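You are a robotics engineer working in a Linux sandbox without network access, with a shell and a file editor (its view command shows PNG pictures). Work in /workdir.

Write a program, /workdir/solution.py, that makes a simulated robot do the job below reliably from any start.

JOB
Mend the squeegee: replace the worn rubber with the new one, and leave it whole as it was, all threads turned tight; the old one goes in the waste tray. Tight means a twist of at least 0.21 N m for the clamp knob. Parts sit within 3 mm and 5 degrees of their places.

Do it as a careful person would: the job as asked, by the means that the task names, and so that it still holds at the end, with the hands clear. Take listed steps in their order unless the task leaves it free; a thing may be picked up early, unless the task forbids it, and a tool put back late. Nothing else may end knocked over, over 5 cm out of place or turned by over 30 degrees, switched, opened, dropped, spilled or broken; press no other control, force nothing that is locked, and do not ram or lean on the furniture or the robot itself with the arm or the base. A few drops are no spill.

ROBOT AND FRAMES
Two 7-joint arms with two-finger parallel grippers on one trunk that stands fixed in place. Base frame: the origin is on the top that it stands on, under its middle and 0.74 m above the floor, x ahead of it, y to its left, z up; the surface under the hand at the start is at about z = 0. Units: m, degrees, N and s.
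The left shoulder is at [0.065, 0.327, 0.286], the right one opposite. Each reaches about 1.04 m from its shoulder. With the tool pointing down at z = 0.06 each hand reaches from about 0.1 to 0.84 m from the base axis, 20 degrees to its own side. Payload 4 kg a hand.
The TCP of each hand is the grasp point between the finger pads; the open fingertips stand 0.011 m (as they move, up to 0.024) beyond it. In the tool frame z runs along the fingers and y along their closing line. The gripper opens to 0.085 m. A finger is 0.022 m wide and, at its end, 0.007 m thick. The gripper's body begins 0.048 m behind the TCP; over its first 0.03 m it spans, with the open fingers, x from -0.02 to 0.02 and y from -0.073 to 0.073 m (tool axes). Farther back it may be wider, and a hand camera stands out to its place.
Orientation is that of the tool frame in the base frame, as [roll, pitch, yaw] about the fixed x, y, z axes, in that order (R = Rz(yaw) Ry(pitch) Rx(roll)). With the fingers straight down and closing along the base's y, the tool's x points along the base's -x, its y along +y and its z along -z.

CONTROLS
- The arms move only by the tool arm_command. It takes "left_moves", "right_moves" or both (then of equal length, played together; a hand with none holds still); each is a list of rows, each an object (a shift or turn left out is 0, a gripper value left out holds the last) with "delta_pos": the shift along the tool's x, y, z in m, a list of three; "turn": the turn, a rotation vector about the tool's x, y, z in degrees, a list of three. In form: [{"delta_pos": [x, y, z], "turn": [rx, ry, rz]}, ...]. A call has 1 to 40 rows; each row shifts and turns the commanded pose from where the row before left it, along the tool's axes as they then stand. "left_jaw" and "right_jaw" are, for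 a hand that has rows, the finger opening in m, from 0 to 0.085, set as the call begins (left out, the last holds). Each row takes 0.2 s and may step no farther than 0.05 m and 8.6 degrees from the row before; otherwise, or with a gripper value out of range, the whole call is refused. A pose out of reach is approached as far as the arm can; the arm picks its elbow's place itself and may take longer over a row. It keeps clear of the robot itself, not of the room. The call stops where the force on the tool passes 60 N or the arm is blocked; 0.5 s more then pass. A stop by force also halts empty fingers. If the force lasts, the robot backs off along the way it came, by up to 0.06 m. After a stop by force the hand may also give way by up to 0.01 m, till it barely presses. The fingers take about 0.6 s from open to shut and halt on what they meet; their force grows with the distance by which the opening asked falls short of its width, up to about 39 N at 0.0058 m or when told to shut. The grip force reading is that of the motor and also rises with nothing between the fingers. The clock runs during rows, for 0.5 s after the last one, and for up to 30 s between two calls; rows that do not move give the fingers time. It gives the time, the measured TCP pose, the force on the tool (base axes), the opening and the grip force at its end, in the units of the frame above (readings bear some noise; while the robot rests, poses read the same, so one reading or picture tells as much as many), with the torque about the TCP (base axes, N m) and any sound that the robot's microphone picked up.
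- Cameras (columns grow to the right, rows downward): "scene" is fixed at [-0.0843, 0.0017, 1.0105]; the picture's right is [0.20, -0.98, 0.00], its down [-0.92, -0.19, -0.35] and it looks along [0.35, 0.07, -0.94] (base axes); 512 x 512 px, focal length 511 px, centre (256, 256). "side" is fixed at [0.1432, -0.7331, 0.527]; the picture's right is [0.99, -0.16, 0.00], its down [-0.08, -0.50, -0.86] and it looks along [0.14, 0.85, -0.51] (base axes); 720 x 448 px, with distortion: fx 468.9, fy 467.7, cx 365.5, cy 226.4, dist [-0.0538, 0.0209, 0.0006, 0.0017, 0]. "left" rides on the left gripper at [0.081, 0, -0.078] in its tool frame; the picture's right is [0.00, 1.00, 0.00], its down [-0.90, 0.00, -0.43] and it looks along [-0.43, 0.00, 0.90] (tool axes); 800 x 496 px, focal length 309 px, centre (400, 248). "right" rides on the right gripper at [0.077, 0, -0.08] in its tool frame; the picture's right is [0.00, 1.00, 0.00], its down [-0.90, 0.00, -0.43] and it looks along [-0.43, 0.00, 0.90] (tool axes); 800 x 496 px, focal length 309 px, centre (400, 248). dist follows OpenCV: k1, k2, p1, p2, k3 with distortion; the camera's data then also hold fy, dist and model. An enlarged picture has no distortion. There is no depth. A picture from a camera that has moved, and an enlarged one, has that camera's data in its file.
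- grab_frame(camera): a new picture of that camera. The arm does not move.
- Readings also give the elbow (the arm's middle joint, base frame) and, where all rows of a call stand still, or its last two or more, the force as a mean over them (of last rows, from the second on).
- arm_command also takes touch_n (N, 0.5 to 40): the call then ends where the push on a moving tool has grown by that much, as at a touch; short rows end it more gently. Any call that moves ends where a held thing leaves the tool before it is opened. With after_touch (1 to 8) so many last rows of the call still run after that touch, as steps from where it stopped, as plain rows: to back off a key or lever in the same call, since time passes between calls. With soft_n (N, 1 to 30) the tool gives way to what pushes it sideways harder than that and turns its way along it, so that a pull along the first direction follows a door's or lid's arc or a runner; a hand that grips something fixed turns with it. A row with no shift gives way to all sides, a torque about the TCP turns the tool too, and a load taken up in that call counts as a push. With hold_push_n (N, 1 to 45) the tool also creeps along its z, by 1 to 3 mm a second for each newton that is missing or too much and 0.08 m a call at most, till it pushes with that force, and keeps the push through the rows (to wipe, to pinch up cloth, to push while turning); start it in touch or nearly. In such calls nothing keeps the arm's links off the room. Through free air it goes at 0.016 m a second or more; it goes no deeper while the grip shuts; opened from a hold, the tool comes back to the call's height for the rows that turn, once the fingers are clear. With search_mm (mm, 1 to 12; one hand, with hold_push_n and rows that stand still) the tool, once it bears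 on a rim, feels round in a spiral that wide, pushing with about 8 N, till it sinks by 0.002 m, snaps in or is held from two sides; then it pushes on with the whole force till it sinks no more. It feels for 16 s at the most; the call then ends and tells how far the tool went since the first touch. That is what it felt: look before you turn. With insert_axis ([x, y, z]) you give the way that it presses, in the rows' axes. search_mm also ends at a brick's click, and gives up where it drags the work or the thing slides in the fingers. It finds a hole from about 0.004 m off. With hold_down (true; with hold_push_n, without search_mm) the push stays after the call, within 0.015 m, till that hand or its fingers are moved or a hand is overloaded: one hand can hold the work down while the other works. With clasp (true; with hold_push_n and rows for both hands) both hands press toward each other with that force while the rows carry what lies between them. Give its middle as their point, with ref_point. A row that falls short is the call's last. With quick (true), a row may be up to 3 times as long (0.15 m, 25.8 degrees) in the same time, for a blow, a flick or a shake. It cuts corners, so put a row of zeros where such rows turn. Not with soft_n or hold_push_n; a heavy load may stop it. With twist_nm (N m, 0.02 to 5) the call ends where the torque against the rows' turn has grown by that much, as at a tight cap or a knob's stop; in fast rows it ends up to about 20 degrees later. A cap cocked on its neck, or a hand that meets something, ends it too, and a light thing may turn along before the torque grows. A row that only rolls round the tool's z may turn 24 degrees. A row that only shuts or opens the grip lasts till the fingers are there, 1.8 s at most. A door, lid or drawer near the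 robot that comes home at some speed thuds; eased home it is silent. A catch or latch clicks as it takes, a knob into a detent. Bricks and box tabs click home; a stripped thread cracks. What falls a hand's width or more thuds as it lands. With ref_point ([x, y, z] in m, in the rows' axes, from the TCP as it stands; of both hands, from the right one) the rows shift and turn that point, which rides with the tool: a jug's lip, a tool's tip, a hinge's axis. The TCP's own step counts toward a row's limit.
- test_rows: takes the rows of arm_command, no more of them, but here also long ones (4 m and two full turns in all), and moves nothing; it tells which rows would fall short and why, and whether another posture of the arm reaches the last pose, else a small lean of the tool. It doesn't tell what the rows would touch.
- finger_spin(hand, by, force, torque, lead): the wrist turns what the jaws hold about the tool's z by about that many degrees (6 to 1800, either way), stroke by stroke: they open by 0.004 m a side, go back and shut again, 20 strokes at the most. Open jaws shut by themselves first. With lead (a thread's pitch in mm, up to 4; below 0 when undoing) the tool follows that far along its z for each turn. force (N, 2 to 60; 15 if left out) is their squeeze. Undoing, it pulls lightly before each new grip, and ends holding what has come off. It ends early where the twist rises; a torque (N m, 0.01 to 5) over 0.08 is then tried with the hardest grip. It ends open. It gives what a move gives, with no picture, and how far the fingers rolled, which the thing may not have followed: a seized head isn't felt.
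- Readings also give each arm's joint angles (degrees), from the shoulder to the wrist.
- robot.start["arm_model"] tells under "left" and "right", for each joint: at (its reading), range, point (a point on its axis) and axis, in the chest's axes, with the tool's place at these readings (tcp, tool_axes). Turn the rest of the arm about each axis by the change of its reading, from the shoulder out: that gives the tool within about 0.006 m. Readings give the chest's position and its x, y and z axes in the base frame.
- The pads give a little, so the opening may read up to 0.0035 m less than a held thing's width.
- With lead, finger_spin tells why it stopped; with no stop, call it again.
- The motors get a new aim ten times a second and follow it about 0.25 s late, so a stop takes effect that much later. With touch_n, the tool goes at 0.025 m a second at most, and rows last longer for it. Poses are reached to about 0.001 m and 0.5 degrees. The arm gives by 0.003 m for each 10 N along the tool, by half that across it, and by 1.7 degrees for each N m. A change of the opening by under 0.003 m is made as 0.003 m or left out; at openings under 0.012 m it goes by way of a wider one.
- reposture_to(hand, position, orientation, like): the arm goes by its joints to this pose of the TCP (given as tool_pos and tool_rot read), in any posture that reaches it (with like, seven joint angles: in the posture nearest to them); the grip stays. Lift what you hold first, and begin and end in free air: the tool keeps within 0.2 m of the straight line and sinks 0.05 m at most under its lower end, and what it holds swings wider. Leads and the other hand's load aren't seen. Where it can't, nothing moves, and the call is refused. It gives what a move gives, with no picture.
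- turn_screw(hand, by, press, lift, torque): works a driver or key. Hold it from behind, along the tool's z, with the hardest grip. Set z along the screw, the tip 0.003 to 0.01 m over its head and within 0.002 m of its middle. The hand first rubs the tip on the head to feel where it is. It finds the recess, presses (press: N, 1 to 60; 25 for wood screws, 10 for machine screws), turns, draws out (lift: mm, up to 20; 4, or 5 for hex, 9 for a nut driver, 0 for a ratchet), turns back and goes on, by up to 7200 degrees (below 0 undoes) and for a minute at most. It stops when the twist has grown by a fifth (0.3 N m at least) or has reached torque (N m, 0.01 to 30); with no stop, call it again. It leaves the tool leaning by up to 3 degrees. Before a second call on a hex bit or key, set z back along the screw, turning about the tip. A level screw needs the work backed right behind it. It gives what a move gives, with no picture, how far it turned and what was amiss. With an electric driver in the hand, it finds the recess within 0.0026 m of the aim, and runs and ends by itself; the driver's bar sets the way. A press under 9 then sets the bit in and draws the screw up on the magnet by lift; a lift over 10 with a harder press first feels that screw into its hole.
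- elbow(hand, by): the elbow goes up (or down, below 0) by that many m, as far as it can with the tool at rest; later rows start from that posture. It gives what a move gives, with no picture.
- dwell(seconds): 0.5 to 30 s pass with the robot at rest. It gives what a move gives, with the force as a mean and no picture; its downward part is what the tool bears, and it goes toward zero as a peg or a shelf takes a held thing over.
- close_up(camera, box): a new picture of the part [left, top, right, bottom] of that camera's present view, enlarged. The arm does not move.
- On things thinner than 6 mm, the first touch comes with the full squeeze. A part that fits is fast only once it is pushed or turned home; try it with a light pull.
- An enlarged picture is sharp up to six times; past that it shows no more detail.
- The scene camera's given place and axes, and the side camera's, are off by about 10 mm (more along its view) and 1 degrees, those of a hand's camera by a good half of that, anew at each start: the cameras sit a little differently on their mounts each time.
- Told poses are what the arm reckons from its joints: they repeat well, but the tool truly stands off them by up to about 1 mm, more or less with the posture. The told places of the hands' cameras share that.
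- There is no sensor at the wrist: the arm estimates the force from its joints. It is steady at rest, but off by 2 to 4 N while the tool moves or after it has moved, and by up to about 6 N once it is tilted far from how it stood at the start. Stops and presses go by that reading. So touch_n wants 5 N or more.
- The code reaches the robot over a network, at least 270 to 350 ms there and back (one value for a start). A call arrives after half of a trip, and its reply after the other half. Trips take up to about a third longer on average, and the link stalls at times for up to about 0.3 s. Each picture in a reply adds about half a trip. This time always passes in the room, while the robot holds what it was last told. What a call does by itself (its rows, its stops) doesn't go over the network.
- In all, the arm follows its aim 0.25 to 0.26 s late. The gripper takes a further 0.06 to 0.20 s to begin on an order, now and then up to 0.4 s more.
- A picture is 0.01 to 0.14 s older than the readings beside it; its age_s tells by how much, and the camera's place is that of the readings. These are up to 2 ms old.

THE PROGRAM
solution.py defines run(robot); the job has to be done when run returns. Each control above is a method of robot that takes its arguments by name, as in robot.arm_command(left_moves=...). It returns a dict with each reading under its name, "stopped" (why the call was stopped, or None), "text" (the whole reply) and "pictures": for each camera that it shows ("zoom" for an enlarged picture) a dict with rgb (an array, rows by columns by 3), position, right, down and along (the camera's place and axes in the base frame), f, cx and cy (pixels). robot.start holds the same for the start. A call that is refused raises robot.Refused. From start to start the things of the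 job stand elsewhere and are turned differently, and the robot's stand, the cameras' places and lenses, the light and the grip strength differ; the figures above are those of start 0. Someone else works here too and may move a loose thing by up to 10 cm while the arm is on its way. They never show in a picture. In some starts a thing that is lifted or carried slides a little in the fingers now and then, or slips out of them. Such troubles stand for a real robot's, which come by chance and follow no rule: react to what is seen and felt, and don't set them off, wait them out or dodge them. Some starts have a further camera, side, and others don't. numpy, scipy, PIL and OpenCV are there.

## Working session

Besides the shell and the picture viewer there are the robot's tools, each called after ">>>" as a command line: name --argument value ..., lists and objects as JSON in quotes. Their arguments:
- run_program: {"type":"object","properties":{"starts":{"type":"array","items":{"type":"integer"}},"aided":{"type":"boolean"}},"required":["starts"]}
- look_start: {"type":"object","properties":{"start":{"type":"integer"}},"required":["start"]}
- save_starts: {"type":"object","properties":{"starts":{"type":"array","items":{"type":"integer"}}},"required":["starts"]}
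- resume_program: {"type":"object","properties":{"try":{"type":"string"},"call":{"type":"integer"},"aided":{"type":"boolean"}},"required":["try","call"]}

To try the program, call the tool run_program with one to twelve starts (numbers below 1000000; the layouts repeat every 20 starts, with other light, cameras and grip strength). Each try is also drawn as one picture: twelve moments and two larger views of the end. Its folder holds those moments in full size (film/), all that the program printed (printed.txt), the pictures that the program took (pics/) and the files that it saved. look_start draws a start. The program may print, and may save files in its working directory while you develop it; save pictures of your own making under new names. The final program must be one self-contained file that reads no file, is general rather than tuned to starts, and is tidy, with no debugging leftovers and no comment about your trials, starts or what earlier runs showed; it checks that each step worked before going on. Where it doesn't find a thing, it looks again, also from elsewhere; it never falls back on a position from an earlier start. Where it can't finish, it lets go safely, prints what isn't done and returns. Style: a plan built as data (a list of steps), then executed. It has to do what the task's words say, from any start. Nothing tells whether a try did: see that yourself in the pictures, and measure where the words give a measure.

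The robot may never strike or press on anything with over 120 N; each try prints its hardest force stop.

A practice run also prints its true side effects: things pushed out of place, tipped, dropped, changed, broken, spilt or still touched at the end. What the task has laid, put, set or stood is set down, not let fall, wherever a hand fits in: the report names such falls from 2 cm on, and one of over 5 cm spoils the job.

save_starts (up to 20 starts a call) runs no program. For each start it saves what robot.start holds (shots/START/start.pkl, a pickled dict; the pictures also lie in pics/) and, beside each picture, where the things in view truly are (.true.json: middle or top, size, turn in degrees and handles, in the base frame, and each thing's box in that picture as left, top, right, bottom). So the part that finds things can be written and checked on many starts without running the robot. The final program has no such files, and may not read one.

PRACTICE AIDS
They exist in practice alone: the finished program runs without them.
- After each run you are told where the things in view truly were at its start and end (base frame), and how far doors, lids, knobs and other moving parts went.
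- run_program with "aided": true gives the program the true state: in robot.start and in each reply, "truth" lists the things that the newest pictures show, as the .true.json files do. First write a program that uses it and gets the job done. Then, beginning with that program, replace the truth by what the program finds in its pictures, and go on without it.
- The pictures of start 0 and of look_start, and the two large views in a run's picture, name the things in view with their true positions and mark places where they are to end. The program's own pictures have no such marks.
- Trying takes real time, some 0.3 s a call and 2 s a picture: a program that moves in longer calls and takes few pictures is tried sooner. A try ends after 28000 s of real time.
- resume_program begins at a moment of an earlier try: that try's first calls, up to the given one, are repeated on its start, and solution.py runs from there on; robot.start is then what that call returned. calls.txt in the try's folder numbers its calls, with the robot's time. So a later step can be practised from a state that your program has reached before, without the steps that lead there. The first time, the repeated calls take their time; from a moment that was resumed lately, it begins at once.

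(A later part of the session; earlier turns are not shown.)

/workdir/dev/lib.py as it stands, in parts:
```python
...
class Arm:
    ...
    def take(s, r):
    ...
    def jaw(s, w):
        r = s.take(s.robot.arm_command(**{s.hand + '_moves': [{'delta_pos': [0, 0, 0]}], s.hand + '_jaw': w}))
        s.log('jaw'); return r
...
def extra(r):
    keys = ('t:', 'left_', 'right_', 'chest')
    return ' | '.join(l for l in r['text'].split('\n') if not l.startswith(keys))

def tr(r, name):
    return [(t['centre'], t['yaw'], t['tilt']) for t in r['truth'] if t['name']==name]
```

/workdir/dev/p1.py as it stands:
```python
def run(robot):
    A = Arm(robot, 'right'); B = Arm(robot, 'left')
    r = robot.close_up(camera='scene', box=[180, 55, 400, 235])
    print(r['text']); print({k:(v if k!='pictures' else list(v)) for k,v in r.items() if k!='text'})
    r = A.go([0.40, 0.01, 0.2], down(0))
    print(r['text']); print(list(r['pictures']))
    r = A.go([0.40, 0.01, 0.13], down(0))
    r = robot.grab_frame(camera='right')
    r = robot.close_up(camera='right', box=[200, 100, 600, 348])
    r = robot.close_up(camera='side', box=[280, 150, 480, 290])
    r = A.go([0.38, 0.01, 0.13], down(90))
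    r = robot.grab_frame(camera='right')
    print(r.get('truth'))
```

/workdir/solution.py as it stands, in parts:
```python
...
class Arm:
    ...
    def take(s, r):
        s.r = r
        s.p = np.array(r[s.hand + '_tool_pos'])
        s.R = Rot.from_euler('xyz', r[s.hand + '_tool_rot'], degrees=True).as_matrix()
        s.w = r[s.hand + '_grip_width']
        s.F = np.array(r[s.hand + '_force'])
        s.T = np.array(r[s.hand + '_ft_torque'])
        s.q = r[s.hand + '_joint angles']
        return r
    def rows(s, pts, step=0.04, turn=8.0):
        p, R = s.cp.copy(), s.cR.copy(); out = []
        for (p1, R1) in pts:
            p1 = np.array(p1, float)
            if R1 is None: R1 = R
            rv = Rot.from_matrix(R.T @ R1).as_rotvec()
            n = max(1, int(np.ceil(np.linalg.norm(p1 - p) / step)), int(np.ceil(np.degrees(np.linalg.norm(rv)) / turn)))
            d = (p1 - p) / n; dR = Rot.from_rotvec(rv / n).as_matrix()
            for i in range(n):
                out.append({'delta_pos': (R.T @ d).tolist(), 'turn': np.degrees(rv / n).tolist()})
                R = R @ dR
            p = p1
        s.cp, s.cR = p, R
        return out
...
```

>>> resume_program --try "runs/006_start1" --call 119 --aided true

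```text
start 1: the program ran to its end; ended at 855 s after 55 calls; force stops 0; side effects: clamp knob is still touched; picture: runs/007_start1/film.png
truly, at the start (base frame, m): new rubber middle [0.316, 0.317, 0.019], turned -113.0 degrees; clamp bar middle [0.364, 0.01, 0.04], turned -90.0 degrees; clamp knob middle [0.378, 0.076, 0.045], turned -90.0 degrees; clamp knob middle [0.378, -0.056, 0.045], turned -90.0 degrees; worn rubber middle [0.34, 0.01, 0.025], turned -90.0 degrees; waste top [0.355, -0.339, 0.004], turned -109.0 degrees; squeegee leaflet middle [0.612, -0.05, 0.133], turned -101.0 degrees; squeegee holder middle [0.37, 0.01, 0.032], turned -90.0 degrees; waste tray middle [0.355, -0.339, 0.015], turned -109.0 degrees; ribbed rest middle [0.316, 0.317, 0.007], turned -113.0 degrees; carton middle [0.72, -0.45, 0.04], turned -85.0 degrees
truly, at the end (base frame, m): new rubber middle [0.34, 0.01, 0.025], turned -90.0 degrees; clamp bar middle [0.363, 0.011, 0.04], turned -91.0 degrees; clamp knob middle [0.378, 0.076, 0.045], turned -96.0 degrees; clamp knob middle [0.22, -0.099, 0.011], turned 91.0 degrees; worn rubber middle [0.355, -0.34, 0.009], turned -109.0 degrees; waste top [0.355, -0.339, 0.004], turned -109.0 degrees; squeegee holder middle [0.37, 0.01, 0.032], turned -90.0 degrees; squeegee leaflet middle [0.612, -0.05, 0.133], turned -101.0 degrees; ribbed rest middle [0.316, 0.319, 0.007], turned -113.0 degrees; waste tray middle [0.355, -0.339, 0.015], turned -109.0 degrees

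fingers rolled: 692.0 | strokes: 6 | stopped: the twist at the wrist rose to the torque asked for
[([0.378, 0.077, 0.045], -23.0, 0), ([0.22, -0.099, 0.011], 91.0, 0)]
jaw right t 804.2 p [0.3771 0.0758 0.0687] rot [180.0, -0.3, -17.0] F [ 0.2 -0.6 -0.6] T [ 0.15 -0.15  0.09] w 0.0303 gf 37.5 stop None
[179.9, -0.3, -20.6] Tz 0.07 w 0.0303 q7 -64.3 ([0.378, 0.077, 0.045], -26.0, 0) , -290.0]
[179.9, -0.3, -24.5] Tz 0.04 w 0.0303 q7 -67.4 ([0.378, 0.077, 0.045], -30.0, 0) , -300.0]
[179.9, -0.3, -28.8] Tz 0.15 w 0.0303 q7 -70.8 ([0.378, 0.077, 0.045], -34.0, 0) , -300.0]
[179.9, -0.3, -32.8] Tz 0.24 w 0.0303 q7 -74.0 ([0.378, 0.077, 0.045], -38.0, 0) , -310.0]
[179.9, -0.4, -36.7] Tz 0.19 w 0.03 q7 -77.2 ([0.378, 0.077, 0.045], -42.0, 0) , -310.0]
[180.0, -0.2, -40.8] Tz 0.12 w 0.0296 q7 -80.3 ([0.378, 0.077, 0.045], -43.0, 0) , -310.0]
[180.0, -0.1, -44.5] Tz 0.1 w 0.0296 q7 -83.3 ([0.378, 0.076, 0.045], -47.0, 0) , -320.0]
[-180.0, -0.2, -48.7] Tz 0.12 w 0.0296 q7 -86.6 ([0.378, 0.076, 0.045], -51.0, 0) , -320.0]
[-179.9, -0.1, -52.5] Tz -0.05 w 0.0296 q7 -89.7 ([0.378, 0.076, 0.045], -54.0, 0) , -330.0]
[-179.8, -0.1, -56.5] Tz 0.09 w 0.0296 q7 -92.8 ([0.378, 0.076, 0.045], -58.0, 0) , -330.0]
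[-179.8, -0.1, -60.5] Tz 0.24 w 0.0296 q7 -96.1 ([0.378, 0.076, 0.045], -61.0, 0) , -330.0]
[-179.8, -0.1, -64.2] Tz 0.25 w 0.0296 q7 -99.1 ([0.378, 0.076, 0.045], -65.0, 0) , -340.0]
[-179.8, -0.1, -68.3] Tz 0.25 w 0.0296 q7 -102.5 ([0.378, 0.076, 0.045], -68.0, 0) , -340.0]
[-179.8, -0.1, -72.1] Tz 0.44 w 0.0296 q7 -105.6 ([0.378, 0.076, 0.045], -72.0, 0) , -350.0]
[-179.7, -0.1, -76.3] Tz 0.43 w 0.0296 q7 -109.0 ([0.378, 0.076, 0.045], -75.0, 0)  -350.0]
[-179.7, -0.1, -80.0] Tz 0.45 w 0.0296 q7 -112.1 ([0.378, 0.076, 0.045], -79.0, 0)  -350.0]
[-179.5, -0.2, -84.0] Tz 0.47 w 0.0296 q7 -115.5 ([0.378, 0.076, 0.045], -82.0, 0)  -360.0]
[-179.4, -0.2, -87.7] Tz 0.52 w 0.0296 q7 -118.5 ([0.378, 0.076, 0.045], -86.0, 0)  -360.0]
[-179.6, -0.1, -91.8] Tz 0.68 w 0.03 q7 -121.8 ([0.378, 0.076, 0.045], -89.0, 0)  -360.0]
[-179.4, 0.0, -95.7] Tz 0.71 w 0.03 q7 -125.0 ([0.378, 0.076, 0.045], -93.0, 0)  -360.0]
[-179.4, 0.2, -99.8] Tz 0.57 w 0.0303 q7 -128.3 ([0.378, 0.076, 0.045], -94.0, 0)  -360.0]
[-179.7, 0.2, -103.8] Tz 0.6 w 0.0307 q7 -131.4 ([0.378, 0.076, 0.045], -95.0, 0)  -360.0]
[-179.6, -0.1, -108.0] Tz 0.47 w 0.0307 q7 -135.2 ([0.378, 0.076, 0.045], -95.0, 0)  -360.0]
[-179.6, 0.0, -111.9] Tz 0.49 w 0.0307 q7 -138.4 ([0.378, 0.076, 0.045], -96.0, 0)  -360.0]
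```

```bash
cd /workdir/runs/007_start1; cat printed.txt | cut -c1-300 | head -16; tail -52 calls.txt | head -8
```

```text
spin right t 670.8 p [0.3775 0.0757 0.0702] rot [179.8, -0.1, -90.1] F [ 0.   1.9 -0.6] T [-0.31 -0.15  0.09] w 0.0459 gf 0.1 stop None
fingers rolled: 720.0 | strokes: 5
[([0.378, 0.076, 0.049], -36.0, 0), ([0.22, -0.099, 0.011], 91.0, 0)]
spin right t 731.2 p [0.3773 0.0759 0.0695] rot [-179.4, 0.2, -90.3] F [ 0.  -0.4 -1. ] T [ 0.05 -0.14  0.19] w 0.0459 gf 0.0 stop None
fingers rolled: 720.0 | strokes: 5
[([0.378, 0.077, 0.047], -36.0, 0), ([0.22, -0.099, 0.011], 91.0, 0)]
spin right t 802.0 p [0.3771 0.0758 0.0687] rot [180.0, -0.3, -16.9] F [ 0.3 -0.7 -1.1] T [ 0.15 -0.16  0.1 ] w 0.0459 gf 0.1 stop the twist at the wrist rose to the torque asked for
fingers rolled: 692.0 | strokes: 6 | stopped: the twist at the wrist rose to the torque asked for
[([0.378, 0.077, 0.045], -23.0, 0), ([0.22, -0.099, 0.011], 91.0, 0)]
jaw right t 804.2 p [0.3771 0.0758 0.0687] rot [180.0, -0.3, -17.0] F [ 0.2 -0.6 -0.6] T [ 0.15 -0.15  0.09] w 0.0303 gf 37.5 stop None
[179.9, -0.3, -20.6] Tz 0.07 w 0.0303 q7 -64.3 ([0.378, 0.077, 0.045], -26.0, 0) , -290.0]
[179.9, -0.3, -24.5] Tz 0.04 w 0.0303 q7 -67.4 ([0.378, 0.077, 0.045], -30.0, 0) , -300.0]
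[179.9, -0.3, -28.8] Tz 0.15 w 0.0303 q7 -70.8 ([0.378, 0.077, 0.045], -34.0, 0) , -300.0]
[179.9, -0.3, -32.8] Tz 0.24 w 0.0303 q7 -74.0 ([0.378, 0.077, 0.045], -38.0, 0) , -310.0]
[179.9, -0.4, -36.7] Tz 0.19 w 0.03 q7 -77.2 ([0.378, 0.077, 0.045], -42.0, 0) , -310.0]
[180.0, -0.2, -40.8] Tz 0.12 w 0.0296 q7 -80.3 ([0.378, 0.077, 0.045], -43.0, 0) , -310.0]
123 731.6 s close_up
124 802.0 s finger_spin
125 802.3 s close_up
126 804.2 s arm_command
127 805.9 s arm_command
128 806.2 s close_up
129 808.0 s arm_command
130 808.3 s close_up
```

```bash
cd /workdir; grep -ci "sound\|crack" runs/007_start1/printed.txt; cat > dev/p7.py <<'E'
def run(robot):
    A = Arm(robot, 'right')
    A.jaw(0.046)
    def K():
        return tr(robot.close_up(camera='right', box=[300, 200, 500, 400]),'clamp knob')[0]
    out=[]
    for sgn in (-1,1,-1):
        v=[]
        for i in range(12):
            r = A.take(robot.arm_command(right_moves=[{'turn':[0,0,4*sgn]}] + [{'turn':[0,0,0]}]*3)); v.append(float(A.T[2]))
        print('free',sgn,v)
    v=[]
    for i in range(6):
        r=A.take(robot.dwell(seconds=1)); v.append(float(A.T[2]))
    print('dwell',v, r['text'][-300:])
    print(K())
    for tq in (0.25,0.3,0.35,0.4,0.5,0.7,1.0,2.0):
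        r = A.take(robot.finger_spin(hand='right', by=180, force=30, lead=1.0, torque=tq))
        print(tq, extra(r), K(), A.T[2])
E
cat dev/lib.py dev/p7.py > solution.py
```

```text
0
```

>>> resume_program --try "runs/007_start1" --call 125 --aided true

```text
start 1: the program ran to its end; ended at 1011 s after 60 calls; force stops 0; side effects: none; picture: runs/008_start1/film.png
truly, at the start (base frame, m): new rubber middle [0.316, 0.317, 0.019], turned -113.0 degrees; clamp bar middle [0.364, 0.01, 0.04], turned -90.0 degrees; clamp knob middle [0.378, 0.076, 0.045], turned -90.0 degrees; clamp knob middle [0.378, -0.056, 0.045], turned -90.0 degrees; worn rubber middle [0.34, 0.01, 0.025], turned -90.0 degrees; waste top [0.355, -0.339, 0.004], turned -109.0 degrees; squeegee leaflet middle [0.612, -0.05, 0.133], turned -101.0 degrees; squeegee holder middle [0.37, 0.01, 0.032], turned -90.0 degrees; waste tray middle [0.355, -0.339, 0.015], turned -109.0 degrees; ribbed rest middle [0.316, 0.317, 0.007], turned -113.0 degrees; carton middle [0.72, -0.45, 0.04], turned -85.0 degrees
truly, at the end (base frame, m): new rubber middle [0.34, 0.01, 0.025], turned -90.0 degrees; clamp bar middle [0.364, 0.01, 0.04], turned -91.0 degrees; clamp knob middle [0.378, 0.076, 0.045], turned -101.0 degrees; clamp knob middle [0.22, -0.099, 0.011], turned 91.0 degrees; worn rubber middle [0.355, -0.34, 0.009], turned -109.0 degrees; waste top [0.355, -0.339, 0.004], turned -109.0 degrees; squeegee holder middle [0.37, 0.01, 0.032], turned -90.0 degrees; squeegee leaflet middle [0.612, -0.05, 0.133], turned -101.0 degrees; ribbed rest middle [0.316, 0.319, 0.007], turned -113.0 degrees; waste tray middle [0.355, -0.339, 0.015], turned -109.0 degrees
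jaw right t 803.5 p [0.377  0.0757 0.0687] rot [-180.0, -0.3, -16.9] F [ 0.3 -0.6 -1. ] T [ 0.14 -0.16  0.1 ] w 0.0459 gf 0.1 stop None
free -1 [0.13, 0.13, 0.27, 0.18, 0.0, 0.11, 0.15, -0.03, 0.08, 0.2, 0.35, 0.07]
free 1 [0.03, 0.02, 0.11, 0.03, 0.03, 0.18, 0.07, 0.08, 0.03, 0.11, 0.1, 0.16]
free -1 [0.05, 0.25, 0.26, 0.2, 0.11, 0.11, 0.05, 0.03, 0.04, 0.07, 0.21, 0.23]
dwell [0.23, 0.23, 0.24, 0.24, 0.24, 0.24] , 0.2]
right_ft_torque: [0.03, -0.14, 0.24]
right_grip_width: 0.0459
right_gripper_force: 0.1
right_joint angles: [50.3, 42.9, -2.8, 90.6, 3.0, 46.4, -23.4]
right_elbow: [0.247, -0.1132, 0.5938]
chest position: [0.0001, -0.0001, 0.2859]
chest axes: [[1.0, 0.0, 0.0], [0.0, 1.0, 0.0], [0.0, 0.0, 1.0]]
([0.378, 0.077, 0.045], -23.0, 0)
0.25 fingers rolled: 27.0 | strokes: 2 | stopped: the twist at the wrist rose to the torque asked for ([0.378, 0.077, 0.045], -55.0, 0) 0.2
0.3 fingers rolled: 1.0 | strokes: 2 | stopped: the twist at the wrist rose to the torque asked for ([0.378, 0.077, 0.045], -63.0, 0) 0.1
0.35 fingers rolled: 2.0 | strokes: 2 | stopped: the twist at the wrist rose to the torque asked for ([0.378, 0.077, 0.045], -67.0, 0) 0.16
0.4 fingers rolled: 1.0 | strokes: 2 | stopped: the twist at the wrist rose to the torque asked for ([0.378, 0.076, 0.045], -68.0, 0) 0.05
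0.5 fingers rolled: 10.0 | strokes: 2 | stopped: the twist at the wrist rose to the torque asked for ([0.378, 0.076, 0.045], -88.0, 0) 0.16
0.7 fingers rolled: 180.0 | strokes: 4 ([0.378, 0.075, 0.045], -97.0, 0) 0.13
1.0 fingers rolled: 180.0 | strokes: 3 ([0.378, 0.076, 0.045], -99.0, 0) 0.02
2.0 fingers rolled: 180.0 | strokes: 3 ([0.378, 0.076, 0.045], -101.0, 0) 0.06
```

```bash
cd /workdir; cat > dev/aided.py <<'E'
import numpy as np, json, time
from scipy.spatial.transform import Rotation as Rot
np.set_printoptions(precision=4, suppress=True)
def down(yaw):
    return Rot.from_euler('z', yaw, degrees=True).as_matrix() @ np.diag([-1., 1., -1.])
def unit(a): return np.array([np.cos(np.radians(a)), np.sin(np.radians(a)), 0.])
def extra(r):
    keys = ('t:', 'left_', 'right_', 'chest', 'left joints', 'right joints')
    return ' | '.join(l for l in r['text'].split('\n') if not l.startswith(keys))
STILL = {'delta_pos': [0, 0, 0]}
class Arm:
    def __init__(s, robot, hand):
        s.robot, s.hand = robot, hand
        s.sg = 1 if hand == 'left' else -1
        s.sh = np.array([0.065, 0.33 * s.sg])
        s.take(robot.start); s.cp = s.p.copy(); s.yaw = 0.; s.held = None
    def take(s, r):
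        s.r = r
        s.p = np.array(r[s.hand + '_tool_pos'])
        s.R = Rot.from_euler('xyz', r[s.hand + '_tool_rot'], degrees=True).as_matrix()
        s.w = r[s.hand + '_grip_width']; s.T = np.array(r[s.hand + '_ft_torque'])
        return r
    def az(s, p): return np.degrees(np.arctan2(p[1] - s.sh[1], p[0] - s.sh[0]))
    def span(s, p):
        a = s.az(p); return (a + 25, a + 335) if s.sg > 0 else (a - 335, a - 25)
    def yaws(s, p, yaw, period=180):
        lo, hi = s.span(p); return [y for y in yaw + period * np.arange(-6, 7) if lo <= y <= hi]
    def go(s, p, yaw=None, jaw=None, step=0.04, **kw):
        p = np.array(p, float); yaw = s.yaw if yaw is None else yaw
        n = int(max(1, np.ceil(np.linalg.norm(p - s.cp) / step), np.ceil(abs(yaw - s.yaw) / 8)))
        rows = [{'delta_pos': (down(s.yaw + (yaw - s.yaw) * i / n).T @ (p - s.cp) / n).tolist(), 'turn': [0, 0, -(yaw - s.yaw) / n]} for i in range(n)]
        long = np.linalg.norm(p - s.cp) > 0.08
        s.cp, s.yaw = p, yaw
        while rows:
            a = {s.hand + '_moves': rows[:40]}; rows = rows[40:]
            if jaw is not None: a[s.hand + '_jaw'] = jaw
            r = s.take(s.robot.arm_command(**a, **kw))
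            if r['stopped']: break
        err = np.linalg.norm(s.p - p)
        if r['stopped'] or long or err > 0.003:
            s.cp = s.p.copy()
            if r['stopped'] and 'touch_n' in kw: s.cp[:2] = p[:2]
        if (r['stopped'] and 'as much as was asked' not in r['stopped']) or (not r['stopped'] and (err > 0.003 or extra(r))):
            print('!!', s.hand, r['t'], p, yaw, s.p, r[s.hand + '_tool_rot'], r[s.hand + '_joint angles'], extra(r))
        s.watch()
        return r
    def watch(s):
        if s.held:
            ts = [t for t in s.r['truth'] if t['name'] == s.held]
            if not ts: return
            t = min(ts, key=lambda t: np.linalg.norm(np.array(t['centre']) - s.p))
            rel = s.R.T @ (np.array(t['centre']) - s.p); v = np.r_[rel * 1000, t['tilt']]
            if s.rel is None or np.abs(v - s.rel).max() > 2.2:
                print('  held' if s.rel is None else '  SLID', s.held, s.r['t'], s.p, np.round(v, 1), t['centre'], t['yaw'], s.w); s.rel = v
    def fine(s, p, yaw=None):
        for i in range(2):
            if np.linalg.norm(s.p - p) < 0.0004: break
            s.cp = s.p.copy(); s.go(p, yaw)
    def jaw(s, w):
        return s.take(s.robot.arm_command(**{s.hand + '_moves': [STILL], s.hand + '_jaw': w}))
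    def roll(s, by, jaw, dz=0.):
        n = int(np.ceil(abs(by) / 24))
        r = s.take(s.robot.arm_command(**{s.hand + '_moves': [STILL] * 2 + [{'turn': [0, 0, -by / n]}] * n + [{'delta_pos': [0, 0, -dz]}], s.hand + '_jaw': jaw}))
        s.yaw += by; s.cp = s.cp + [0, 0, dz]
        if extra(r): print('roll', extra(r))
        return r
    def pic(s, tag, box=None):
        r = s.robot.grab_frame(camera=s.hand) if box is None else s.robot.close_up(camera=s.hand, box=box)
        import pickle
        pickle.dump(dict(pic=list(r['pictures'].values())[0], p=s.p, R=s.R, w=s.w, truth=r['truth'], hand=s.hand), open(f'v{len(LOG):03d}_{tag}.pkl', 'wb')); LOG.append(tag)
        return r
LOG = []
def get(r, name, near=None):
    ts = [t for t in r['truth'] if t['name'] == name]
    if near is not None: ts.sort(key=lambda t: np.linalg.norm(np.array(t.get('centre', t.get('top')))[:2] - near[:2]))
    return np.array(ts[0].get('centre', ts[0].get('top'))), ts[0]['yaw'], ts[0].get('tilt')
def at(p, z): return np.array([p[0], p[1], z])
def run(robot):
    t0 = time.time()
    R = Arm(robot, 'right'); L = Arm(robot, 'left')
    c, fy, _ = get(robot.start, 'squeegee holder'); a, b = unit(fy), unit(fy + 90)
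    new, ny, _ = get(robot.start, 'new rubber'); tray, ty, _ = get(robot.start, 'waste')
    def home(H):
        H.go(at(H.cp, 0.33)); p = np.array([0.33, 0.42 * H.sg, 0.33]); H.go(p, min(H.yaws(p, 90 * H.sg, 360), key=abs))
    home(L); home(R); robot.grab_frame(camera='scene')
    N = L if new[1] > 0 else R
    for H in ([L, R] if N is L else [R]):
        ys = H.yaws(c, fy); y0 = min(ys, key=abs); y1 = y0 + 180 * H.sg
        H.go(at(c, 0.33), y0)
        for y, z, s in ((y0, 0.2, 0.03), (y0, 0.11, -0.02), ((y0 + y1) / 2, 0.16, 0.02), (y1, 0.2, -0.03), (y1, 0.11, 0.02)):
            H.go(at(c + s * unit(y + 90), z), y); H.pic('cal', [200, 60, 600, 390])
        if H is L: H.go(at(c, .2), y0); home(L)
    H = R
    def window(p):
        lo, hi = H.span(p); m = min(np.clip(fy + 90 + 360 * np.arange(-2, 3), lo + 60, hi - 60), key=lambda m: abs((m - fy - 90 + 180) % 360 - 180)); return m - 60, m + 60
    def lay(H, p, z, jaw):
        H.go(at(p, z + 0.008)); H.go(at(p, z - 0.006), step=0.002, touch_n=5); print('laid at', H.p[2] - z); H.held = None; H.jaw(jaw); H.go(at(p, 0.11))
    spots = [c - 0.125 * b + 0.06 * a, c - 0.125 * b + 0.13 * a]
    barspot = c - 0.125 * b - 0.1 * a
    for sgn, spot in zip((1, -1), spots):
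        k = c + sgn * 0.066 * a + 0.008 * b
        lo, hi = window(k); H.go(at(k, 0.10), lo, jaw=0.05); r = H.pic('knob_on', [300, 180, 500, 340]); k = get(r, 'clamp knob', k)[0]
        H.go(at(k, 0.064), step=0.02); H.fine(at(k, 0.064))
        for i in range(17):
            H.roll(120, 0., 0.00033); H.roll(-120, 0.042)
        print('unscrewed', H.r['t'], H.p, get(H.r, 'clamp knob', k))
        for i in range(8):
            r = H.take(robot.finger_spin(hand=H.hand, by=-120, force=30, lead=-1.0, torque=0.6)); H.cp = H.p.copy()
            H.yaw += (np.degrees(np.arctan2(-H.R[1, 0], -H.R[0, 0])) - H.yaw + 90) % 360 - 90
            print('spin', r['t'], H.p, H.yaw, extra(r), get(r, 'clamp knob', k))
            if r['stopped']: break
            H.roll(lo - H.yaw, 0.042)
        rv = Rot.from_matrix(H.R.T @ down(H.yaw)).as_rotvec(degrees=True)
        H.take(robot.arm_command(**{H.hand + '_moves': [{'turn': rv.tolist()}]}))
        H.held, H.rel = 'clamp knob', None
        H.go(at(H.cp, 0.082), step=0.01); H.pic('knob_held', [300, 200, 500, 400])
        y = min(H.yaws(spot, H.yaw, 30), key=lambda y: abs(y - H.yaw))
        H.go(at(spot, 0.082), y); lay(H, spot, 0.031, 0.046)
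    def carry(H, name, p, yaw, jaw, z, q, qyaw, zq, open_to):
        opts = [(y, y2) for y in H.yaws(p, yaw) for y2 in H.yaws(q, y + (qyaw - yaw + 90) % 180 - 90, 360)]
        y, y2 = min(opts, key=lambda o: abs(o[0] - H.yaw) + abs(o[0] - o[1]))
        H.go(at(p, 0.12), y, jaw=jaw); r = H.pic('before_' + name.split()[0])
        p2, yaw2, _ = get(r, name)
        if np.linalg.norm(p2[:2] - p[:2]) > 0.004: print('MOVED', name, p, p2, yaw, yaw2, r['t'])
        p = p2; y += (yaw2 - yaw + 90) % 180 - 90
        H.go(at(p, z + 0.035), y); H.fine(at(p, z + 0.035)); r = H.pic('near_' + name.split()[0])
        p2, yaw2, _ = get(r, name)
        if np.linalg.norm(p2[:2] - p[:2]) > 0.004: print('MOVED2', name, p, p2, yaw, yaw2, r['t'])
        H.go(at(p, z), step=0.02); H.jaw(0.); H.held, H.rel = name, None; H.watch()
        H.go(at(p, 0.09), step=0.02); H.pic('held_' + name.split()[0]); H.go(at(q, 0.09), y2)
        H.fine(at(q, max(zq + 0.024, 0.06))); H.pic('over_' + name.split()[0])
        lay(H, q, zq, open_to); H.pic('after_' + name.split()[0])
    bar = get(H.pic('no_knobs'), 'clamp bar')[0]
    carry(H, 'clamp bar', bar, fy, 0.04, 0.061, barspot, fy, 0.032, 0.04)
    r = robot.grab_frame(camera='scene'); t2, ty2, _ = get(r, 'waste'); print('tray', tray, t2)
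    carry(H, 'worn rubber', get(r, 'worn rubber')[0], fy, 0.066, 0.0425, t2, ty2, 0.0265, 0.066)
    if N is L: home(R); L.go(at(new, 0.33))
    c = get(N.pic('far_new'), 'squeegee holder')[0] if False else get(robot.grab_frame(camera='scene'), 'squeegee holder')[0]
    carry(N, 'new rubber', new, ny, 0.075, 0.0365, c - 0.0303 * b, fy, 0.0425, 0.064)
    if N is L: home(L); R.go(at(barspot, 0.2))
    r = robot.grab_frame(camera='scene'); c = get(r, 'squeegee holder')[0]
    carry(H, 'clamp bar', get(r, 'clamp bar')[0], fy, 0.04, 0.032, c - 0.006 * b, fy, 0.061, 0.04)
    for sgn, spot in zip((1, -1), spots):
        k = c + sgn * 0.066 * a + 0.008 * b; lo, hi = window(k)
        H.go(at(k, 0.10), hi); r = H.pic('stud', [300, 180, 500, 340]); k = get(r, 'squeegee holder')[0] + sgn * 0.066 * a + 0.008 * b
        y = min(H.yaws(spot, H.yaw, 30), key=lambda y: abs(y - H.yaw))
        H.go(at(spot, 0.10), y, jaw=0.05); p = get(H.pic('knob_lies'), 'clamp knob', spot)[0]
        if np.linalg.norm(p[:2] - spot[:2]) > 0.004: print('MOVED knob', spot, p)
        H.go(at(p, 0.05)); H.fine(at(p, 0.05)); H.go(at(p, 0.031)); H.jaw(0.); H.held, H.rel = 'clamp knob', None; H.watch()
        H.go(at(p, 0.085), step=0.02); H.go(at(k, 0.085), hi); H.fine(at(k, 0.083)); H.pic('knob_over', [300, 200, 500, 400])
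        H.go(at(k, 0.065), step=0.002, touch_n=5); print('knob at', H.p)
        if H.p[2] > 0.075:
            r = H.take(robot.arm_command(**{H.hand + '_moves': [STILL] * 3}, hold_push_n=8, search_mm=3)); print(extra(r), H.p); H.cp = H.p.copy()
        H.held = None; H.cp[2] = H.p[2]
        for i in range(17):
            H.roll(-120, 0., -0.00035); H.roll(120, 0.042)
        print('down', H.p, get(H.pic('knob_down', [300, 200, 500, 400]), 'clamp knob', k))
        data = []
        for j in range(3):
            H.jaw(0.)
            for i in range(20):
                r = H.take(robot.arm_command(**{H.hand + '_moves': [{'turn': [0, 0, 6]}]})); H.yaw -= 6; data.append((float(H.T[2]), get(r, 'clamp knob', k)[1]))
                if 'sound' in r['text']: print(extra(r))
            H.roll(120, 0.042)
        print('TQ', data)
        H.go(at(k, 0.12))
    home(H); print('real', time.time() - t0)
E
cp dev/aided.py solution.py
```

```text
(no output)
```

>>> run_program --starts '[0,7]' --aided true

```text
start 0: the program ran to its end; ended at 894 s after 449 calls; force stops 0; side effects: none; picture: runs/009_start0/film.png
truly, at the start (base frame, m): new rubber middle [0.199, 0.39, 0.019], turned -66.0 degrees; clamp bar middle [0.314, 0.11, 0.04], turned -90.0 degrees; clamp knob middle [0.328, 0.176, 0.045], turned -90.0 degrees; clamp knob middle [0.328, 0.044, 0.045], turned -90.0 degrees; worn rubber middle [0.29, 0.11, 0.025], turned -90.0 degrees; waste top [0.233, -0.19, 0.004], turned -80.0 degrees; squeegee holder middle [0.32, 0.11, 0.032], turned -90.0 degrees; squeegee leaflet middle [0.567, 0.121, 0.133], turned -71.0 degrees; waste tray middle [0.233, -0.19, 0.015], turned -80.0 degrees; ribbed rest middle [0.199, 0.39, 0.007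], turned -66.0 degrees
truly, at the end (base frame, m): new rubber middle [0.2, 0.395, 0.019], turned -67.0 degrees; clamp bar middle [0.313, 0.109, 0.04], turned -90.0 degrees; clamp knob middle [0.328, 0.175, 0.045], turned -44.0 degrees; clamp knob middle [0.328, 0.043, 0.045], turned -26.0 degrees; worn rubber middle [0.235, -0.188, 0.009], turned -80.0 degrees; waste top [0.233, -0.19, 0.004], turned -80.0 degrees; ribbed rest middle [0.199, 0.394, 0.007], turned -66.0 degrees; waste tray middle [0.233, -0.19, 0.015], turned -80.0 degrees; squeegee holder middle [0.32, 0.109, 0.032], turned -90.0 degrees
), (-0.12, 135.0), (-0.04, 129.0), (-0.25, 123.0), (-0.1, 117.0), (-0.11, 111.0), (-0.19, 104.0), (-0.06, 98.0), (-0.02, 93.0), (-0.18, 87.0), (-0.12, 81.0), (-0.16, 75.0), (-0.02, 68.0), (-0.29, 63.0), (-0.19, 57.0), (-0.12, 50.0), (-0.06, 45.0), (-0.04, 39.0), (-0.25, 33.0), (-0.03, 27.0), (0.0, 20.0), (-0.34, 15.0), (0.0, 9.0), (0.41, 3.0), (0.31, -3.0), (0.56, -8.0), (0.37, -14.0), (0.43, -16.0), (0.39, -17.0), (0.23, -17.0), (0.12, -18.0), (0.05, -18.0), (0.11, -18.0), (0.3, -19.0), (0.38, -19.0), (0.14, -20.0), (0.2, -20.0), (0.11, -20.0), (0.04, -20.0), (0.0, -20.0), (0.05, -20.0), (0.46, -20.0), (0.3, -21.0), (0.3, -22.0), (0.29, -22.0), (0.04, -22.0), (-0.15, -22.0), (0.62, -22.0), (0.55, -23.0), (0.41, -23.0), (0.37, -24.0), (0.14, -24.0), (0.08, -24.0), (-0.01, -24.0), (0.51, -25.0), (0.28, -25.0), (0.16, -26.0), (0.14, -26.0), (0.13, -26.0)]
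  held clamp knob 689.0 [ 0.1948 -0.0207  0.031 ] [-1.5 -0.1 20.   0. ] [0.196, -0.02, 0.011] 29.0 0.0304
knob at [0.327  0.177  0.0793]
the right tool went since the first touch: [0.0005, -0.0011, -0.008] | stopped in row 3 (right hand): it sank and bears again, or is held from two sides; the commanded pose is now the measured one [0.3277 0.1761 0.0712]
down [0.3279 0.1757 0.0661] (array([0.327, 0.176, 0.045]), 148.0, 0)
TQ [(-0.11, 142.0), (-0.19, 136.0), (-0.2, 130.0), (-0.14, 124.0), (-0.09, 118.0), (-0.05, 112.0), (-0.13, 106.0), (-0.25, 100.0), (-0.14, 94.0), (-0.17, 88.0), (-0.04, 82.0), (-0.11, 75.0), (-0.15, 70.0), (-0.07, 63.0), (-0.19, 57.0), (-0.12, 51.0), (-0.24, 45.0), (-0.17, 39.0), (0.03, 33.0), (-0.05, 27.0), (-0.17, 21.0), (-0.19, 15.0), (-0.15, 9.0), (0.09, 4.0), (0.15, -2.0), (-0.27, -2.0), (0.24, -6.0), (0.29, -11.0), (0.34, -16.0), (0.49, -21.0), (0.48, -26.0), (0.6, -31.0), (0.46, -36.0), (0.39, -36.0), (0.34, -37.0), (0.26, -37.0), (-0.09, -37.0), (0.01, -37.0), (0.6, -37.0), (0.42, -38.0), (0.49, -38.0), (0.43, -39.0), (0.31, -39.0), (0.16, -40.0), (0.09, -40.0), (0.06, -40.0), (0.3, -40.0), (0.41, -41.0), (0.46, -41.0), (0.23, -41.0), (0.13, -42.0), (0.03, -42.0), (0.07, -42.0), (0.61, -42.0), (0.45, -43.0), (0.31, -43.0), (0.15, -43.0), (0.05, -43.0), (-0.06, -43.0), (0.39, -44.0)]
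!! right 889.5 [0.328 0.177 0.33 ] 37.536265202184026 [0.3298 0.1794 0.3297] [-179.9, -0.4, -142.4] [41.1, 53.8, -77.8, 44.5, 55.6, 107.9, 130.5] 
!! right 893.6 [ 0.33 -0.42  0.33] -90 [ 0.3294 -0.4213  0.3348] [-179.8, 0.4, 90.2] [-90.9, 31.5, -109.7, 103.0, 29.8, 89.2, 67.7] 
real 1000.1003782749176

start 7: the program ran to its end; ended at 955 s after 433 calls; force stops 0; side effects: none; picture: runs/009_start7/film.png
truly, at the start (base frame, m): new rubber middle [0.357, -0.089, 0.019], turned 10.0 degrees; clamp bar middle [0.59, 0.014, 0.04], turned 0.0 degrees; clamp knob middle [0.524, 0.028, 0.045], turned 0.0 degrees; clamp knob middle [0.656, 0.028, 0.045], turned 0.0 degrees; worn rubber middle [0.59, -0.01, 0.025], turned 0.0 degrees; waste top [0.864, -0.089, 0.004], turned -23.0 degrees; squeegee leaflet middle [0.516, 0.273, 0.133], turned -11.0 degrees; squeegee holder middle [0.59, 0.02, 0.032], turned 0.0 degrees; ribbed rest middle [0.357, -0.089, 0.007], turned 10.0 degrees
truly, at the end (base frame, m): new rubber middle [0.583, -0.011, 0.028], turned 0.0 degrees; clamp bar middle [0.677, -0.201, 0.011], turned 151.0 degrees; clamp knob middle [0.2, 0.044, 0.015], turned -42.0 degrees; clamp knob middle [0.748, 0.027, 0.013], turned -112.0 degrees; worn rubber middle [0.785, -0.112, 0.025], turned -19.0 degrees; waste top [0.858, -0.099, 0.004], turned -20.0 degrees; squeegee leaflet middle [0.516, 0.273, 0.133], turned -11.0 degrees
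-177.1250163489018 [ 0.7481 -0.1365  0.0493] [-179.4, -2.5, 13.5] [4.3, 77.5, -57.4, 31.9, 55.8, 82.1, -17.4] 
  held clamp knob 709.4 [ 0.7452 -0.1338  0.0323] [-7.3  0.9 17.  92. ] [0.739, -0.136, 0.015] 6.0 0.0353
!! right 710.9 [ 0.746 -0.134  0.085] -177.1250163489018 [ 0.7416 -0.1354  0.0786] [-179.7, -1.9, 13.7] [4.9, 74.8, -56.3, 31.6, 53.8, 84.8, -17.1] 
!! right 713.3 [0.523 0.028 0.085] -177.1250163489018 [ 0.4959 -0.0163  0.0794] [-179.7, -2.1, 13.6] [6.1, 58.2, -58.6, 86.2, 54.5, 64.7, -62.0] 
!! right 714.7 [0.523 0.028 0.083] -177.1250163489018 [0.5142 0.0329 0.0827] [-179.7, -1.9, 13.7] [12.9, 61.2, -57.1, 75.1, 52.9, 69.1, -59.2] 
knob at [0.5238 0.029  0.0811]
the right tool went since the first touch: [-0.0092, -0.0053, -0.0198] | stopped in row 3 (right hand): it sank and bears again, or is held from two sides; the commanded pose is now the measured one [0.5149 0.0238 0.061 ]
roll stopped in row 7 (right hand): the held thing left the tool; the commanded pose is now the measured one
down [0.5126 0.0339 0.0609] (array([0.748, 0.027, 0.013]), -112.0, 41)
TQ [(0.08, -112.0), (0.08, -112.0), (0.1, -112.0), (0.07, -112.0), (0.07, -112.0), (0.08, -112.0), (0.05, -112.0), (0.09, -112.0), (0.18, -112.0), (0.1, -112.0), (0.11, -112.0), (0.14, -112.0), (0.18, -112.0), (0.27, -112.0), (0.19, -112.0), (0.15, -112.0), (0.16, -112.0), (0.31, -112.0), (0.35, -112.0), (0.29, -112.0), (0.07, -112.0), (0.01, -112.0), (0.03, -112.0), (0.1, -112.0), (0.05, -112.0), (0.13, -112.0), (0.09, -112.0), (0.07, -112.0), (0.13, -112.0), (0.06, -112.0), (0.23, -112.0), (0.13, -112.0), (0.12, -112.0), (0.31, -112.0), (0.19, -112.0), (0.2, -112.0), (0.25, -112.0), (0.22, -112.0), (0.43, -112.0), (0.33, -112.0), (-0.06, -112.0), (0.05, -112.0), (0.09, -112.0), (0.17, -112.0), (0.08,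 -112.0), (-0.02, -112.0), (0.04, -112.0), (0.05, -112.0), (0.18, -112.0), (0.16, -112.0), (0.11, -112.0), (0.17, -112.0), (0.24, -112.0), (0.33, -112.0), (0.27, -112.0), (0.14, -112.0), (0.23, -112.0), (0.28, -112.0), (0.25, -112.0), (0.28, -112.0)]
!! right 949.4 [0.523 0.028 0.12 ] -177.1250163489018 [0.5147 0.0405 0.1266] [-179.9, -2.4, 31.4] [10.3, 65.3, -73.3, 71.8, 62.8, 81.5, -45.5] 
!! right 951.5 [0.5147 0.0405 0.33  ] -177.1250163489018 [0.508  0.0358 0.3293] [-179.9, -2.4, 31.4] [16.2, 52.3, -77.6, 48.9, 54.8, 103.8, -34.4] 
!! right 955.0 [ 0.33 -0.42  0.33] -90 [ 0.5701 -0.4505  0.3209] [177.5, -0.5, 118.7] [-43.9, 62.8, -108.2, 64.2, 70.5, 114.2, 89.2] 
real 1035.528246641159
```

```bash
cd /workdir/runs; ls
```

```text
002_start1
003_start1
004_start1
005_start1
006_start1
007_start1
008_start1
009_start0
009_start7
```

```bash
cd /workdir/runs; grep -v "^TQ" 009_start0/printed.txt | cut -c1-260 | head -50; echo ======; grep -v "^TQ" 009_start7/printed.txt | cut -c1-330 | head -24
```

```text
unscrewed 176.5 [0.3291 0.0444 0.0689] (array([0.329, 0.044, 0.05 ]), 153.0, 0)
spin 187.0 [0.3279 0.0431 0.0695] 29.5 fingers rolled: -120.0 | strokes: 2 (array([0.329, 0.043, 0.051]), -87.0, 0)
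spin 198.6 [0.3281 0.0432 0.0747] 30.099999999999994 fingers rolled: -120.0 | strokes: 2 | stopped: it has come off its thread and is still held (array([0.328, 0.043, 0.056]), 33.0, 0)
  held clamp knob 200.6 [0.3281 0.0433 0.0822] [ 0.3 -0.1 19.2  0. ] [0.328, 0.043, 0.063] 33.0 0.03
laid at -0.0016000000000000007
unscrewed 322.6 [0.3277 0.1754 0.0693] (array([0.328, 0.175, 0.05 ]), 148.0, 0)
spin 333.5 [0.3275 0.1753 0.0701] 37.60000000000001 fingers rolled: -120.0 | strokes: 2 (array([0.328, 0.175, 0.051]), -92.0, 0)
spin 345.3 [0.3283 0.1749 0.0756] 37.800000000000026 fingers rolled: -120.0 | strokes: 2 | stopped: it has come off its thread and is still held (array([0.328, 0.175, 0.056]), 28.0, 0)
  held clamp knob 347.3 [0.328  0.1755 0.0813] [-0.3  0.4 19.3  0. ] [0.328, 0.176, 0.062] 28.0 0.0308
laid at -0.0011000000000000003
  held clamp bar 365.3 [0.3136 0.109  0.0612] [ 1.  -0.6 21.2  0. ] [0.313, 0.11, 0.04] -90.0 0.014
  SLID clamp bar 372.4 [0.1958 0.2102 0.0424] [ 0.6 -0.8 20.4  6. ] [0.195, 0.211, 0.022] -90.0 0.014
laid at 0.0104
tray [ 0.233 -0.19   0.004] [ 0.233 -0.19   0.004]
  held worn rubber 386.2 [0.2904 0.1083 0.0434] [ 0.6 -0.4 18.4  0. ] [0.29, 0.109, 0.025] -90.0 0.048
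  SLID worn rubber 387.6 [0.2907 0.1089 0.0906] [ 1.1  0.2 21.6  0. ] [0.291, 0.11, 0.069] -90.0 0.048
!! right 399.9 [ 0.233  -0.19    0.0205] -80.0 [ 0.2352 -0.1884  0.0328] [-179.5, 0.3, 100.2] [-8.8, 69.3, -85.5, 144.9, 80.6, 70.6, -33.4] right hand out of reach, approached as far as the arm can: row 2 (row 2: joint 4 at its end (1 is at the shoulder); shor
laid at 0.0063000000000000035
!! left 418.0 [0.199 0.39  0.12 ] 114.0 [0.2    0.3892 0.1562] [179.7, -0.2, -70.1] [-111.6, -23.0, -61.6, 144.9, -26.6, 50.1, 140.0] left hand out of reach, approached as far as the arm can: row 6 (row 6: joint 4 at its end (1 is at the shoulder); short by 0.
!! left 419.5 [0.2    0.391  0.0715] 113.0 [0.2005 0.3899 0.1542] [179.6, -0.3, -70.1] [-112.0, -21.9, -62.9, 145.0, -26.2, 49.0, 139.0] left hand out of reach, approached as far as the arm can: row 1 (row 1: joint 4 at its end (1 is at the shoulder); short by
!! left 420.5 [0.2    0.391  0.0715] 113.0 [0.2007 0.3901 0.1533] [179.6, -0.3, -70.1] [-111.5, -20.9, -63.5, 145.1, -25.5, 48.1, 137.6] left hand out of reach, approached as far as the arm can: row 1 (row 1: joint 4 at its end (1 is at the shoulder); short by
!! left 421.6 [0.2    0.391  0.0715] 113.0 [0.2018 0.3904 0.1514] [179.2, -0.2, -70.1] [-111.8, -19.3, -65.9, 144.9, -24.2, 46.8, 134.6] left hand out of reach, approached as far as the arm can: row 1 (row 1: joint 4 at its end (1 is at the shoulder); short by
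!! left 423.1 [0.2    0.391  0.0365] 113.0 [0.2029 0.3906 0.1504] [179.1, -0.3, -70.1] [-111.6, -18.0, -67.0, 144.8, -23.2, 45.8, 132.6] left hand out of reach, approached as far as the arm can: row 1 (row 1: joint 4 at its end (1 is at the shoulder); short by
  held new rubber 424.9 [0.2029 0.3907 0.1503] [ -2.    0.6 131.3   0. ] [0.2, 0.391, 0.019] -67.0 0.0
!! left 426.1 [0.2   0.391 0.09 ] 113.0 [0.2035 0.3917 0.1478] [179.1, -0.2, -70.1] [-111.4, -16.0, -68.7, 145.0, -21.5, 43.9, 129.6] left hand out of reach, approached as far as the arm can: row 1 (row 1: joint 4 at its end (1 is at the shoulder); short by 0.
  SLID new rubber 426.1 [0.2035 0.3917 0.1478] [ -1.    1.5 128.8   0. ] [0.2, 0.391, 0.019] -67.0 0.0
!! left 427.7 [0.2897 0.11   0.09  ] 90.0 [0.2081 0.3798 0.1469] [178.6, -0.1, -71.1] [-107.3, -14.6, -70.8, 144.8, -19.9, 43.2, 123.3] left hand out of reach, approached as far as the arm can: row 1 (row 1: joint 4 at its end (1 is at the shoulder); short by 
  SLID new rubber 427.7 [0.2081 0.3798 0.1469] [-13.4   0.9 127.9   0. ] [0.2, 0.391, 0.019] -67.0 0.0
!! left 430.9 [0.2897 0.11   0.0665] 90.0 [0.3712 0.1519 0.0661] [178.6, -0.2, -71.0] [-111.8, -46.7, -114.9, 119.7, -56.0, 54.1, 100.6] 
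  SLID new rubber 430.9 [0.3712 0.1519 0.0661] [-282.    82.9   48.2    0. ] [0.2, 0.391, 0.019] -67.0 0.0
!! left 432.3 [0.2897 0.11   0.0665] 90.0 [0.3066 0.0853 0.0677] [178.7, -0.1, -71.0] [-95.6, -46.1, -113.5, 121.9, -56.8, 53.7, 87.5] 
  SLID new rubber 432.3 [0.3066 0.0853 0.0677] [-323.8    0.2   48.2    0. ] [0.2, 0.391, 0.019] -67.0 0.0
!! left 433.8 [0.2897 0.11   0.0505] 90.0 [0.2829 0.1023 0.0516] [178.6, -0.3, -71.0] [-95.4, -45.7, -115.1, 128.0, -61.1, 49.4, 92.9] 
  SLID new rubber 433.8 [0.2829 0.1023 0.0516] [-300.1  -16.4   30.6    0. ] [0.2, 0.391, 0.019] -67.0 0.0
  SLID new rubber 435.9 [0.2842 0.1063 0.044 ] [-296.7  -13.7   23.6    0. ] [0.2, 0.391, 0.019] -67.0 0.0
laid at 0.0014999999999999944
!! left 439.5 [0.2897 0.11   0.11  ] 90.0 [0.2861 0.1069 0.1093] [178.7, -0.1, -71.0] [-89.8, -39.7, -106.1, 124.6, -49.4, 55.7, 84.4] 
!! left 442.0 [0.2861 0.1069 0.33  ] 90.0 [0.2904 0.1096 0.3303] [178.7, -0.3, -71.0] [-69.8, -24.7, -80.6, 98.9, -25.3, 86.8, 63.0] 
!! left 444.5 [0.33 0.42 0.33] 90 [0.2262 0.4157 0.3277] [178.6, -0.3, -71.0] [-54.6, -16.6, -18.0, 115.2, -5.0, 82.1, 109.0] 
!! right 448.9 [0.195 0.21  0.2  ] -90 [0.1922 0.2093 0.1976] [-179.7, 0.4, 90.2] [50.9, 49.4, -54.7, 70.2, 38.8, 79.3, -12.1] 
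!! right 456.0 [0.194 0.211 0.032] -90.0 [0.1953 0.2111 0.0376] [180.0, 0.0, 90.0] [51.8, 60.6, -48.3, 80.3, 48.2, 60.7, -19.3] 
  held clamp bar 457.6 [0.1939 0.2129 0.0396] [ 0.1  0.1 19.6  5. ] [0.194, 0.213, 0.02] -90.0 0.014
!! right 459.1 [0.194 0.211 0.09 ] -90.0 [0.1936 0.2109 0.0847] [-179.7, 0.5, 90.4] [51.5, 57.0, -50.2, 77.9, 44.5, 66.2, -16.4] 
!! right 464.7 [0.314 0.11  0.069] -90.0 [0.3146 0.1119 0.0786] [179.7, 0.6, 89.9] [31.9, 53.8, -52.1, 89.5, 47.2, 61.2, -7.0] 
  SLID clamp bar 464.7 [0.3146 0.1119 0.0786] [ 0.3 -0.7 19.6  1. ] [0.314, 0.112, 0.059] -90.0 0.014
laid at 0.017700000000000007
  held clamp knob 481.3 [0.1948 0.0516 0.0318] [-0.  -0.6 20.8  0. ] [0.195, 0.051, 0.011] 32.0 0.03
knob at [0.3282 0.0434 0.072 ]
down [0.3291 0.0438 0.0669] (array([0.328, 0.044, 0.045]), 153.0, 0)
  held clamp knob 689.0 [ 0.1948 -0.0207  0.031 ] [-1.5 -0.1 20.   0. ] [0.196, -0.02, 0.011] 29.0 0.0304
======
!! left 4.4 [0.33 0.42 0.33] 90 [0.3317 0.4148 0.3292] [179.5, 1.0, -90.4] [-20.7, -2.8, -4.1, 105.2, 0.9, 77.8, 106.8] 
unscrewed 157.9 [0.6566 0.0281 0.0693] (array([0.655, 0.029, 0.05 ]), -121.0, 0)
spin 168.9 [0.6562 0.0281 0.0697] -184.10000000000002 fingers rolled: -120.0 | strokes: 2 (array([0.655, 0.028, 0.051]), -2.0, 0)
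spin 181.3 [0.6565 0.0287 0.0754] -183.89999999999998 fingers rolled: -120.0 | strokes: 2 | stopped: it has come off its thread and is still held (array([0.655, 0.029, 0.056]), 118.0, 0)
  held clamp knob 183.5 [0.6562 0.0284 0.0813] [-1.3 -0.6 19.3  0. ] [0.655, 0.029, 0.062] 118.0 0.0309
laid at -0.0013999999999999985
unscrewed 310.2 [0.5231 0.0283 0.0685] (array([0.523, 0.028, 0.05 ]), -117.0, 0)
spin 321.2 [0.5237 0.0276 0.0693] -176.9 fingers rolled: -120.0 | strokes: 2 (array([0.523, 0.028, 0.051]), 3.0, 0)
spin 333.5 [0.5239 0.0275 0.0743] -176.9 fingers rolled: -120.0 | strokes: 2 | stopped: it has come off its thread and is still held (array([0.523, 0.028, 0.056]), 123.0, 0)
  held clamp knob 335.7 [0.524  0.0278 0.0831] [-1.1 -0.2 19.1  0. ] [0.523, 0.028, 0.064] 123.0 0.0309
!! right 339.9 [ 0.72  -0.105  0.039] -176.9 [ 0.7236 -0.1037  0.0578] [-179.6, -1.0, 3.2] [27.8, 69.8, 34.9, 36.8, -33.4, 78.5, -4.1] 
  SLID clamp knob 339.9 [ 0.7236 -0.1037  0.0578] [-0.9 -0.6 16.8  1. ] [0.723, -0.103, 0.041] 122.0 0.0309
laid at 0.025300000000000003
  held clamp bar 354.0 [0.5888 0.0134 0.0618] [ 0.2  0.4 21.8  0. ] [0.589, 0.013, 0.04] 0.0 0.0141
!! right 361.7 [ 0.49  -0.105  0.04 ] -180.0 [ 0.4924 -0.1045  0.0456] [-179.8, 0.2, 0.1] [48.1, 46.1, 33.5, 98.1, -33.7, 46.4, 1.3] 
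  SLID clamp bar 361.7 [ 0.4924 -0.1045  0.0456] [ 0.7  0.6 21.6  8. ] [0.493, -0.105, 0.024] 0.0 0.0141
laid at 0.013999999999999999
tray [ 0.864 -0.089  0.004] [ 0.864 -0.089  0.004]
  held worn rubber 377.1 [ 0.589  -0.0105  0.0431] [ 0.  -0.5 18.1  0. ] [0.589, -0.01, 0.025] 0.0 0.0481
!! right 382.1 [ 0.864 -0.089  0.09 ] -203.0 [ 0.733  -0.0527  0.0897] [-179.8, -0.2, -12.2] [23.1, 79.8, 40.7, 2.2, -40.5, 98.3, -33.9] right hand out of reach, approached as far as the arm can: row 5 (row 5: joint 4 at its end (1 is at the shoulder); short by 0.029 m and 2.0 degrees)
  SLID worn rubber 382.1 [ 0.733  -0.0527  0.0897] [ 1.   0.2 23.7  0. ] [0.734, -0.053, 0.066] -12.0 0.0481
!! right 383.7 [ 0.864 -0.089  0.06 ] -203.0 [ 0.7347 -0.0533  0.0891] [-179.7, -0.4, -12.1] [22.8, 80.0, 40.7, 1.5, -40.6, 98.3, -34.0] right hand out of reach, approached as far as the arm can: row 1 (row 1: joint 4 at its end (1 is at the shoulder); short by 0.033 m and 0.0 degrees)
!! right 385.3 [ 0.864 -0.089  0.06 ] -203.0 [ 0.7362 -0.0536  0.0889] [-179.6, -0.6, -12.1] [22.7, 80.2, 40.7, 1.2, -40.6, 98.2, -34.0] right hand out of reach, approached as far as the arm can: row 1 (row 1: joint 4 at its end (1 is at the shoulder); short by 0.032 m and 0.0 degrees)
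!! right 387.4 [ 0.864  -0.089   0.0345] -203.0 [ 0.7379 -0.0542  0.088 ] [-179.5, -0.8, -12.1] [22.9, 79.9, 41.5, 2.3, -41.3, 97.5, -33.5] right hand out of reach, approached as far as the arm can: row 1 (row 1: joint 4 at its end (1 is at the shoulder); short by 0.034 m and 0.0 degrees)
```

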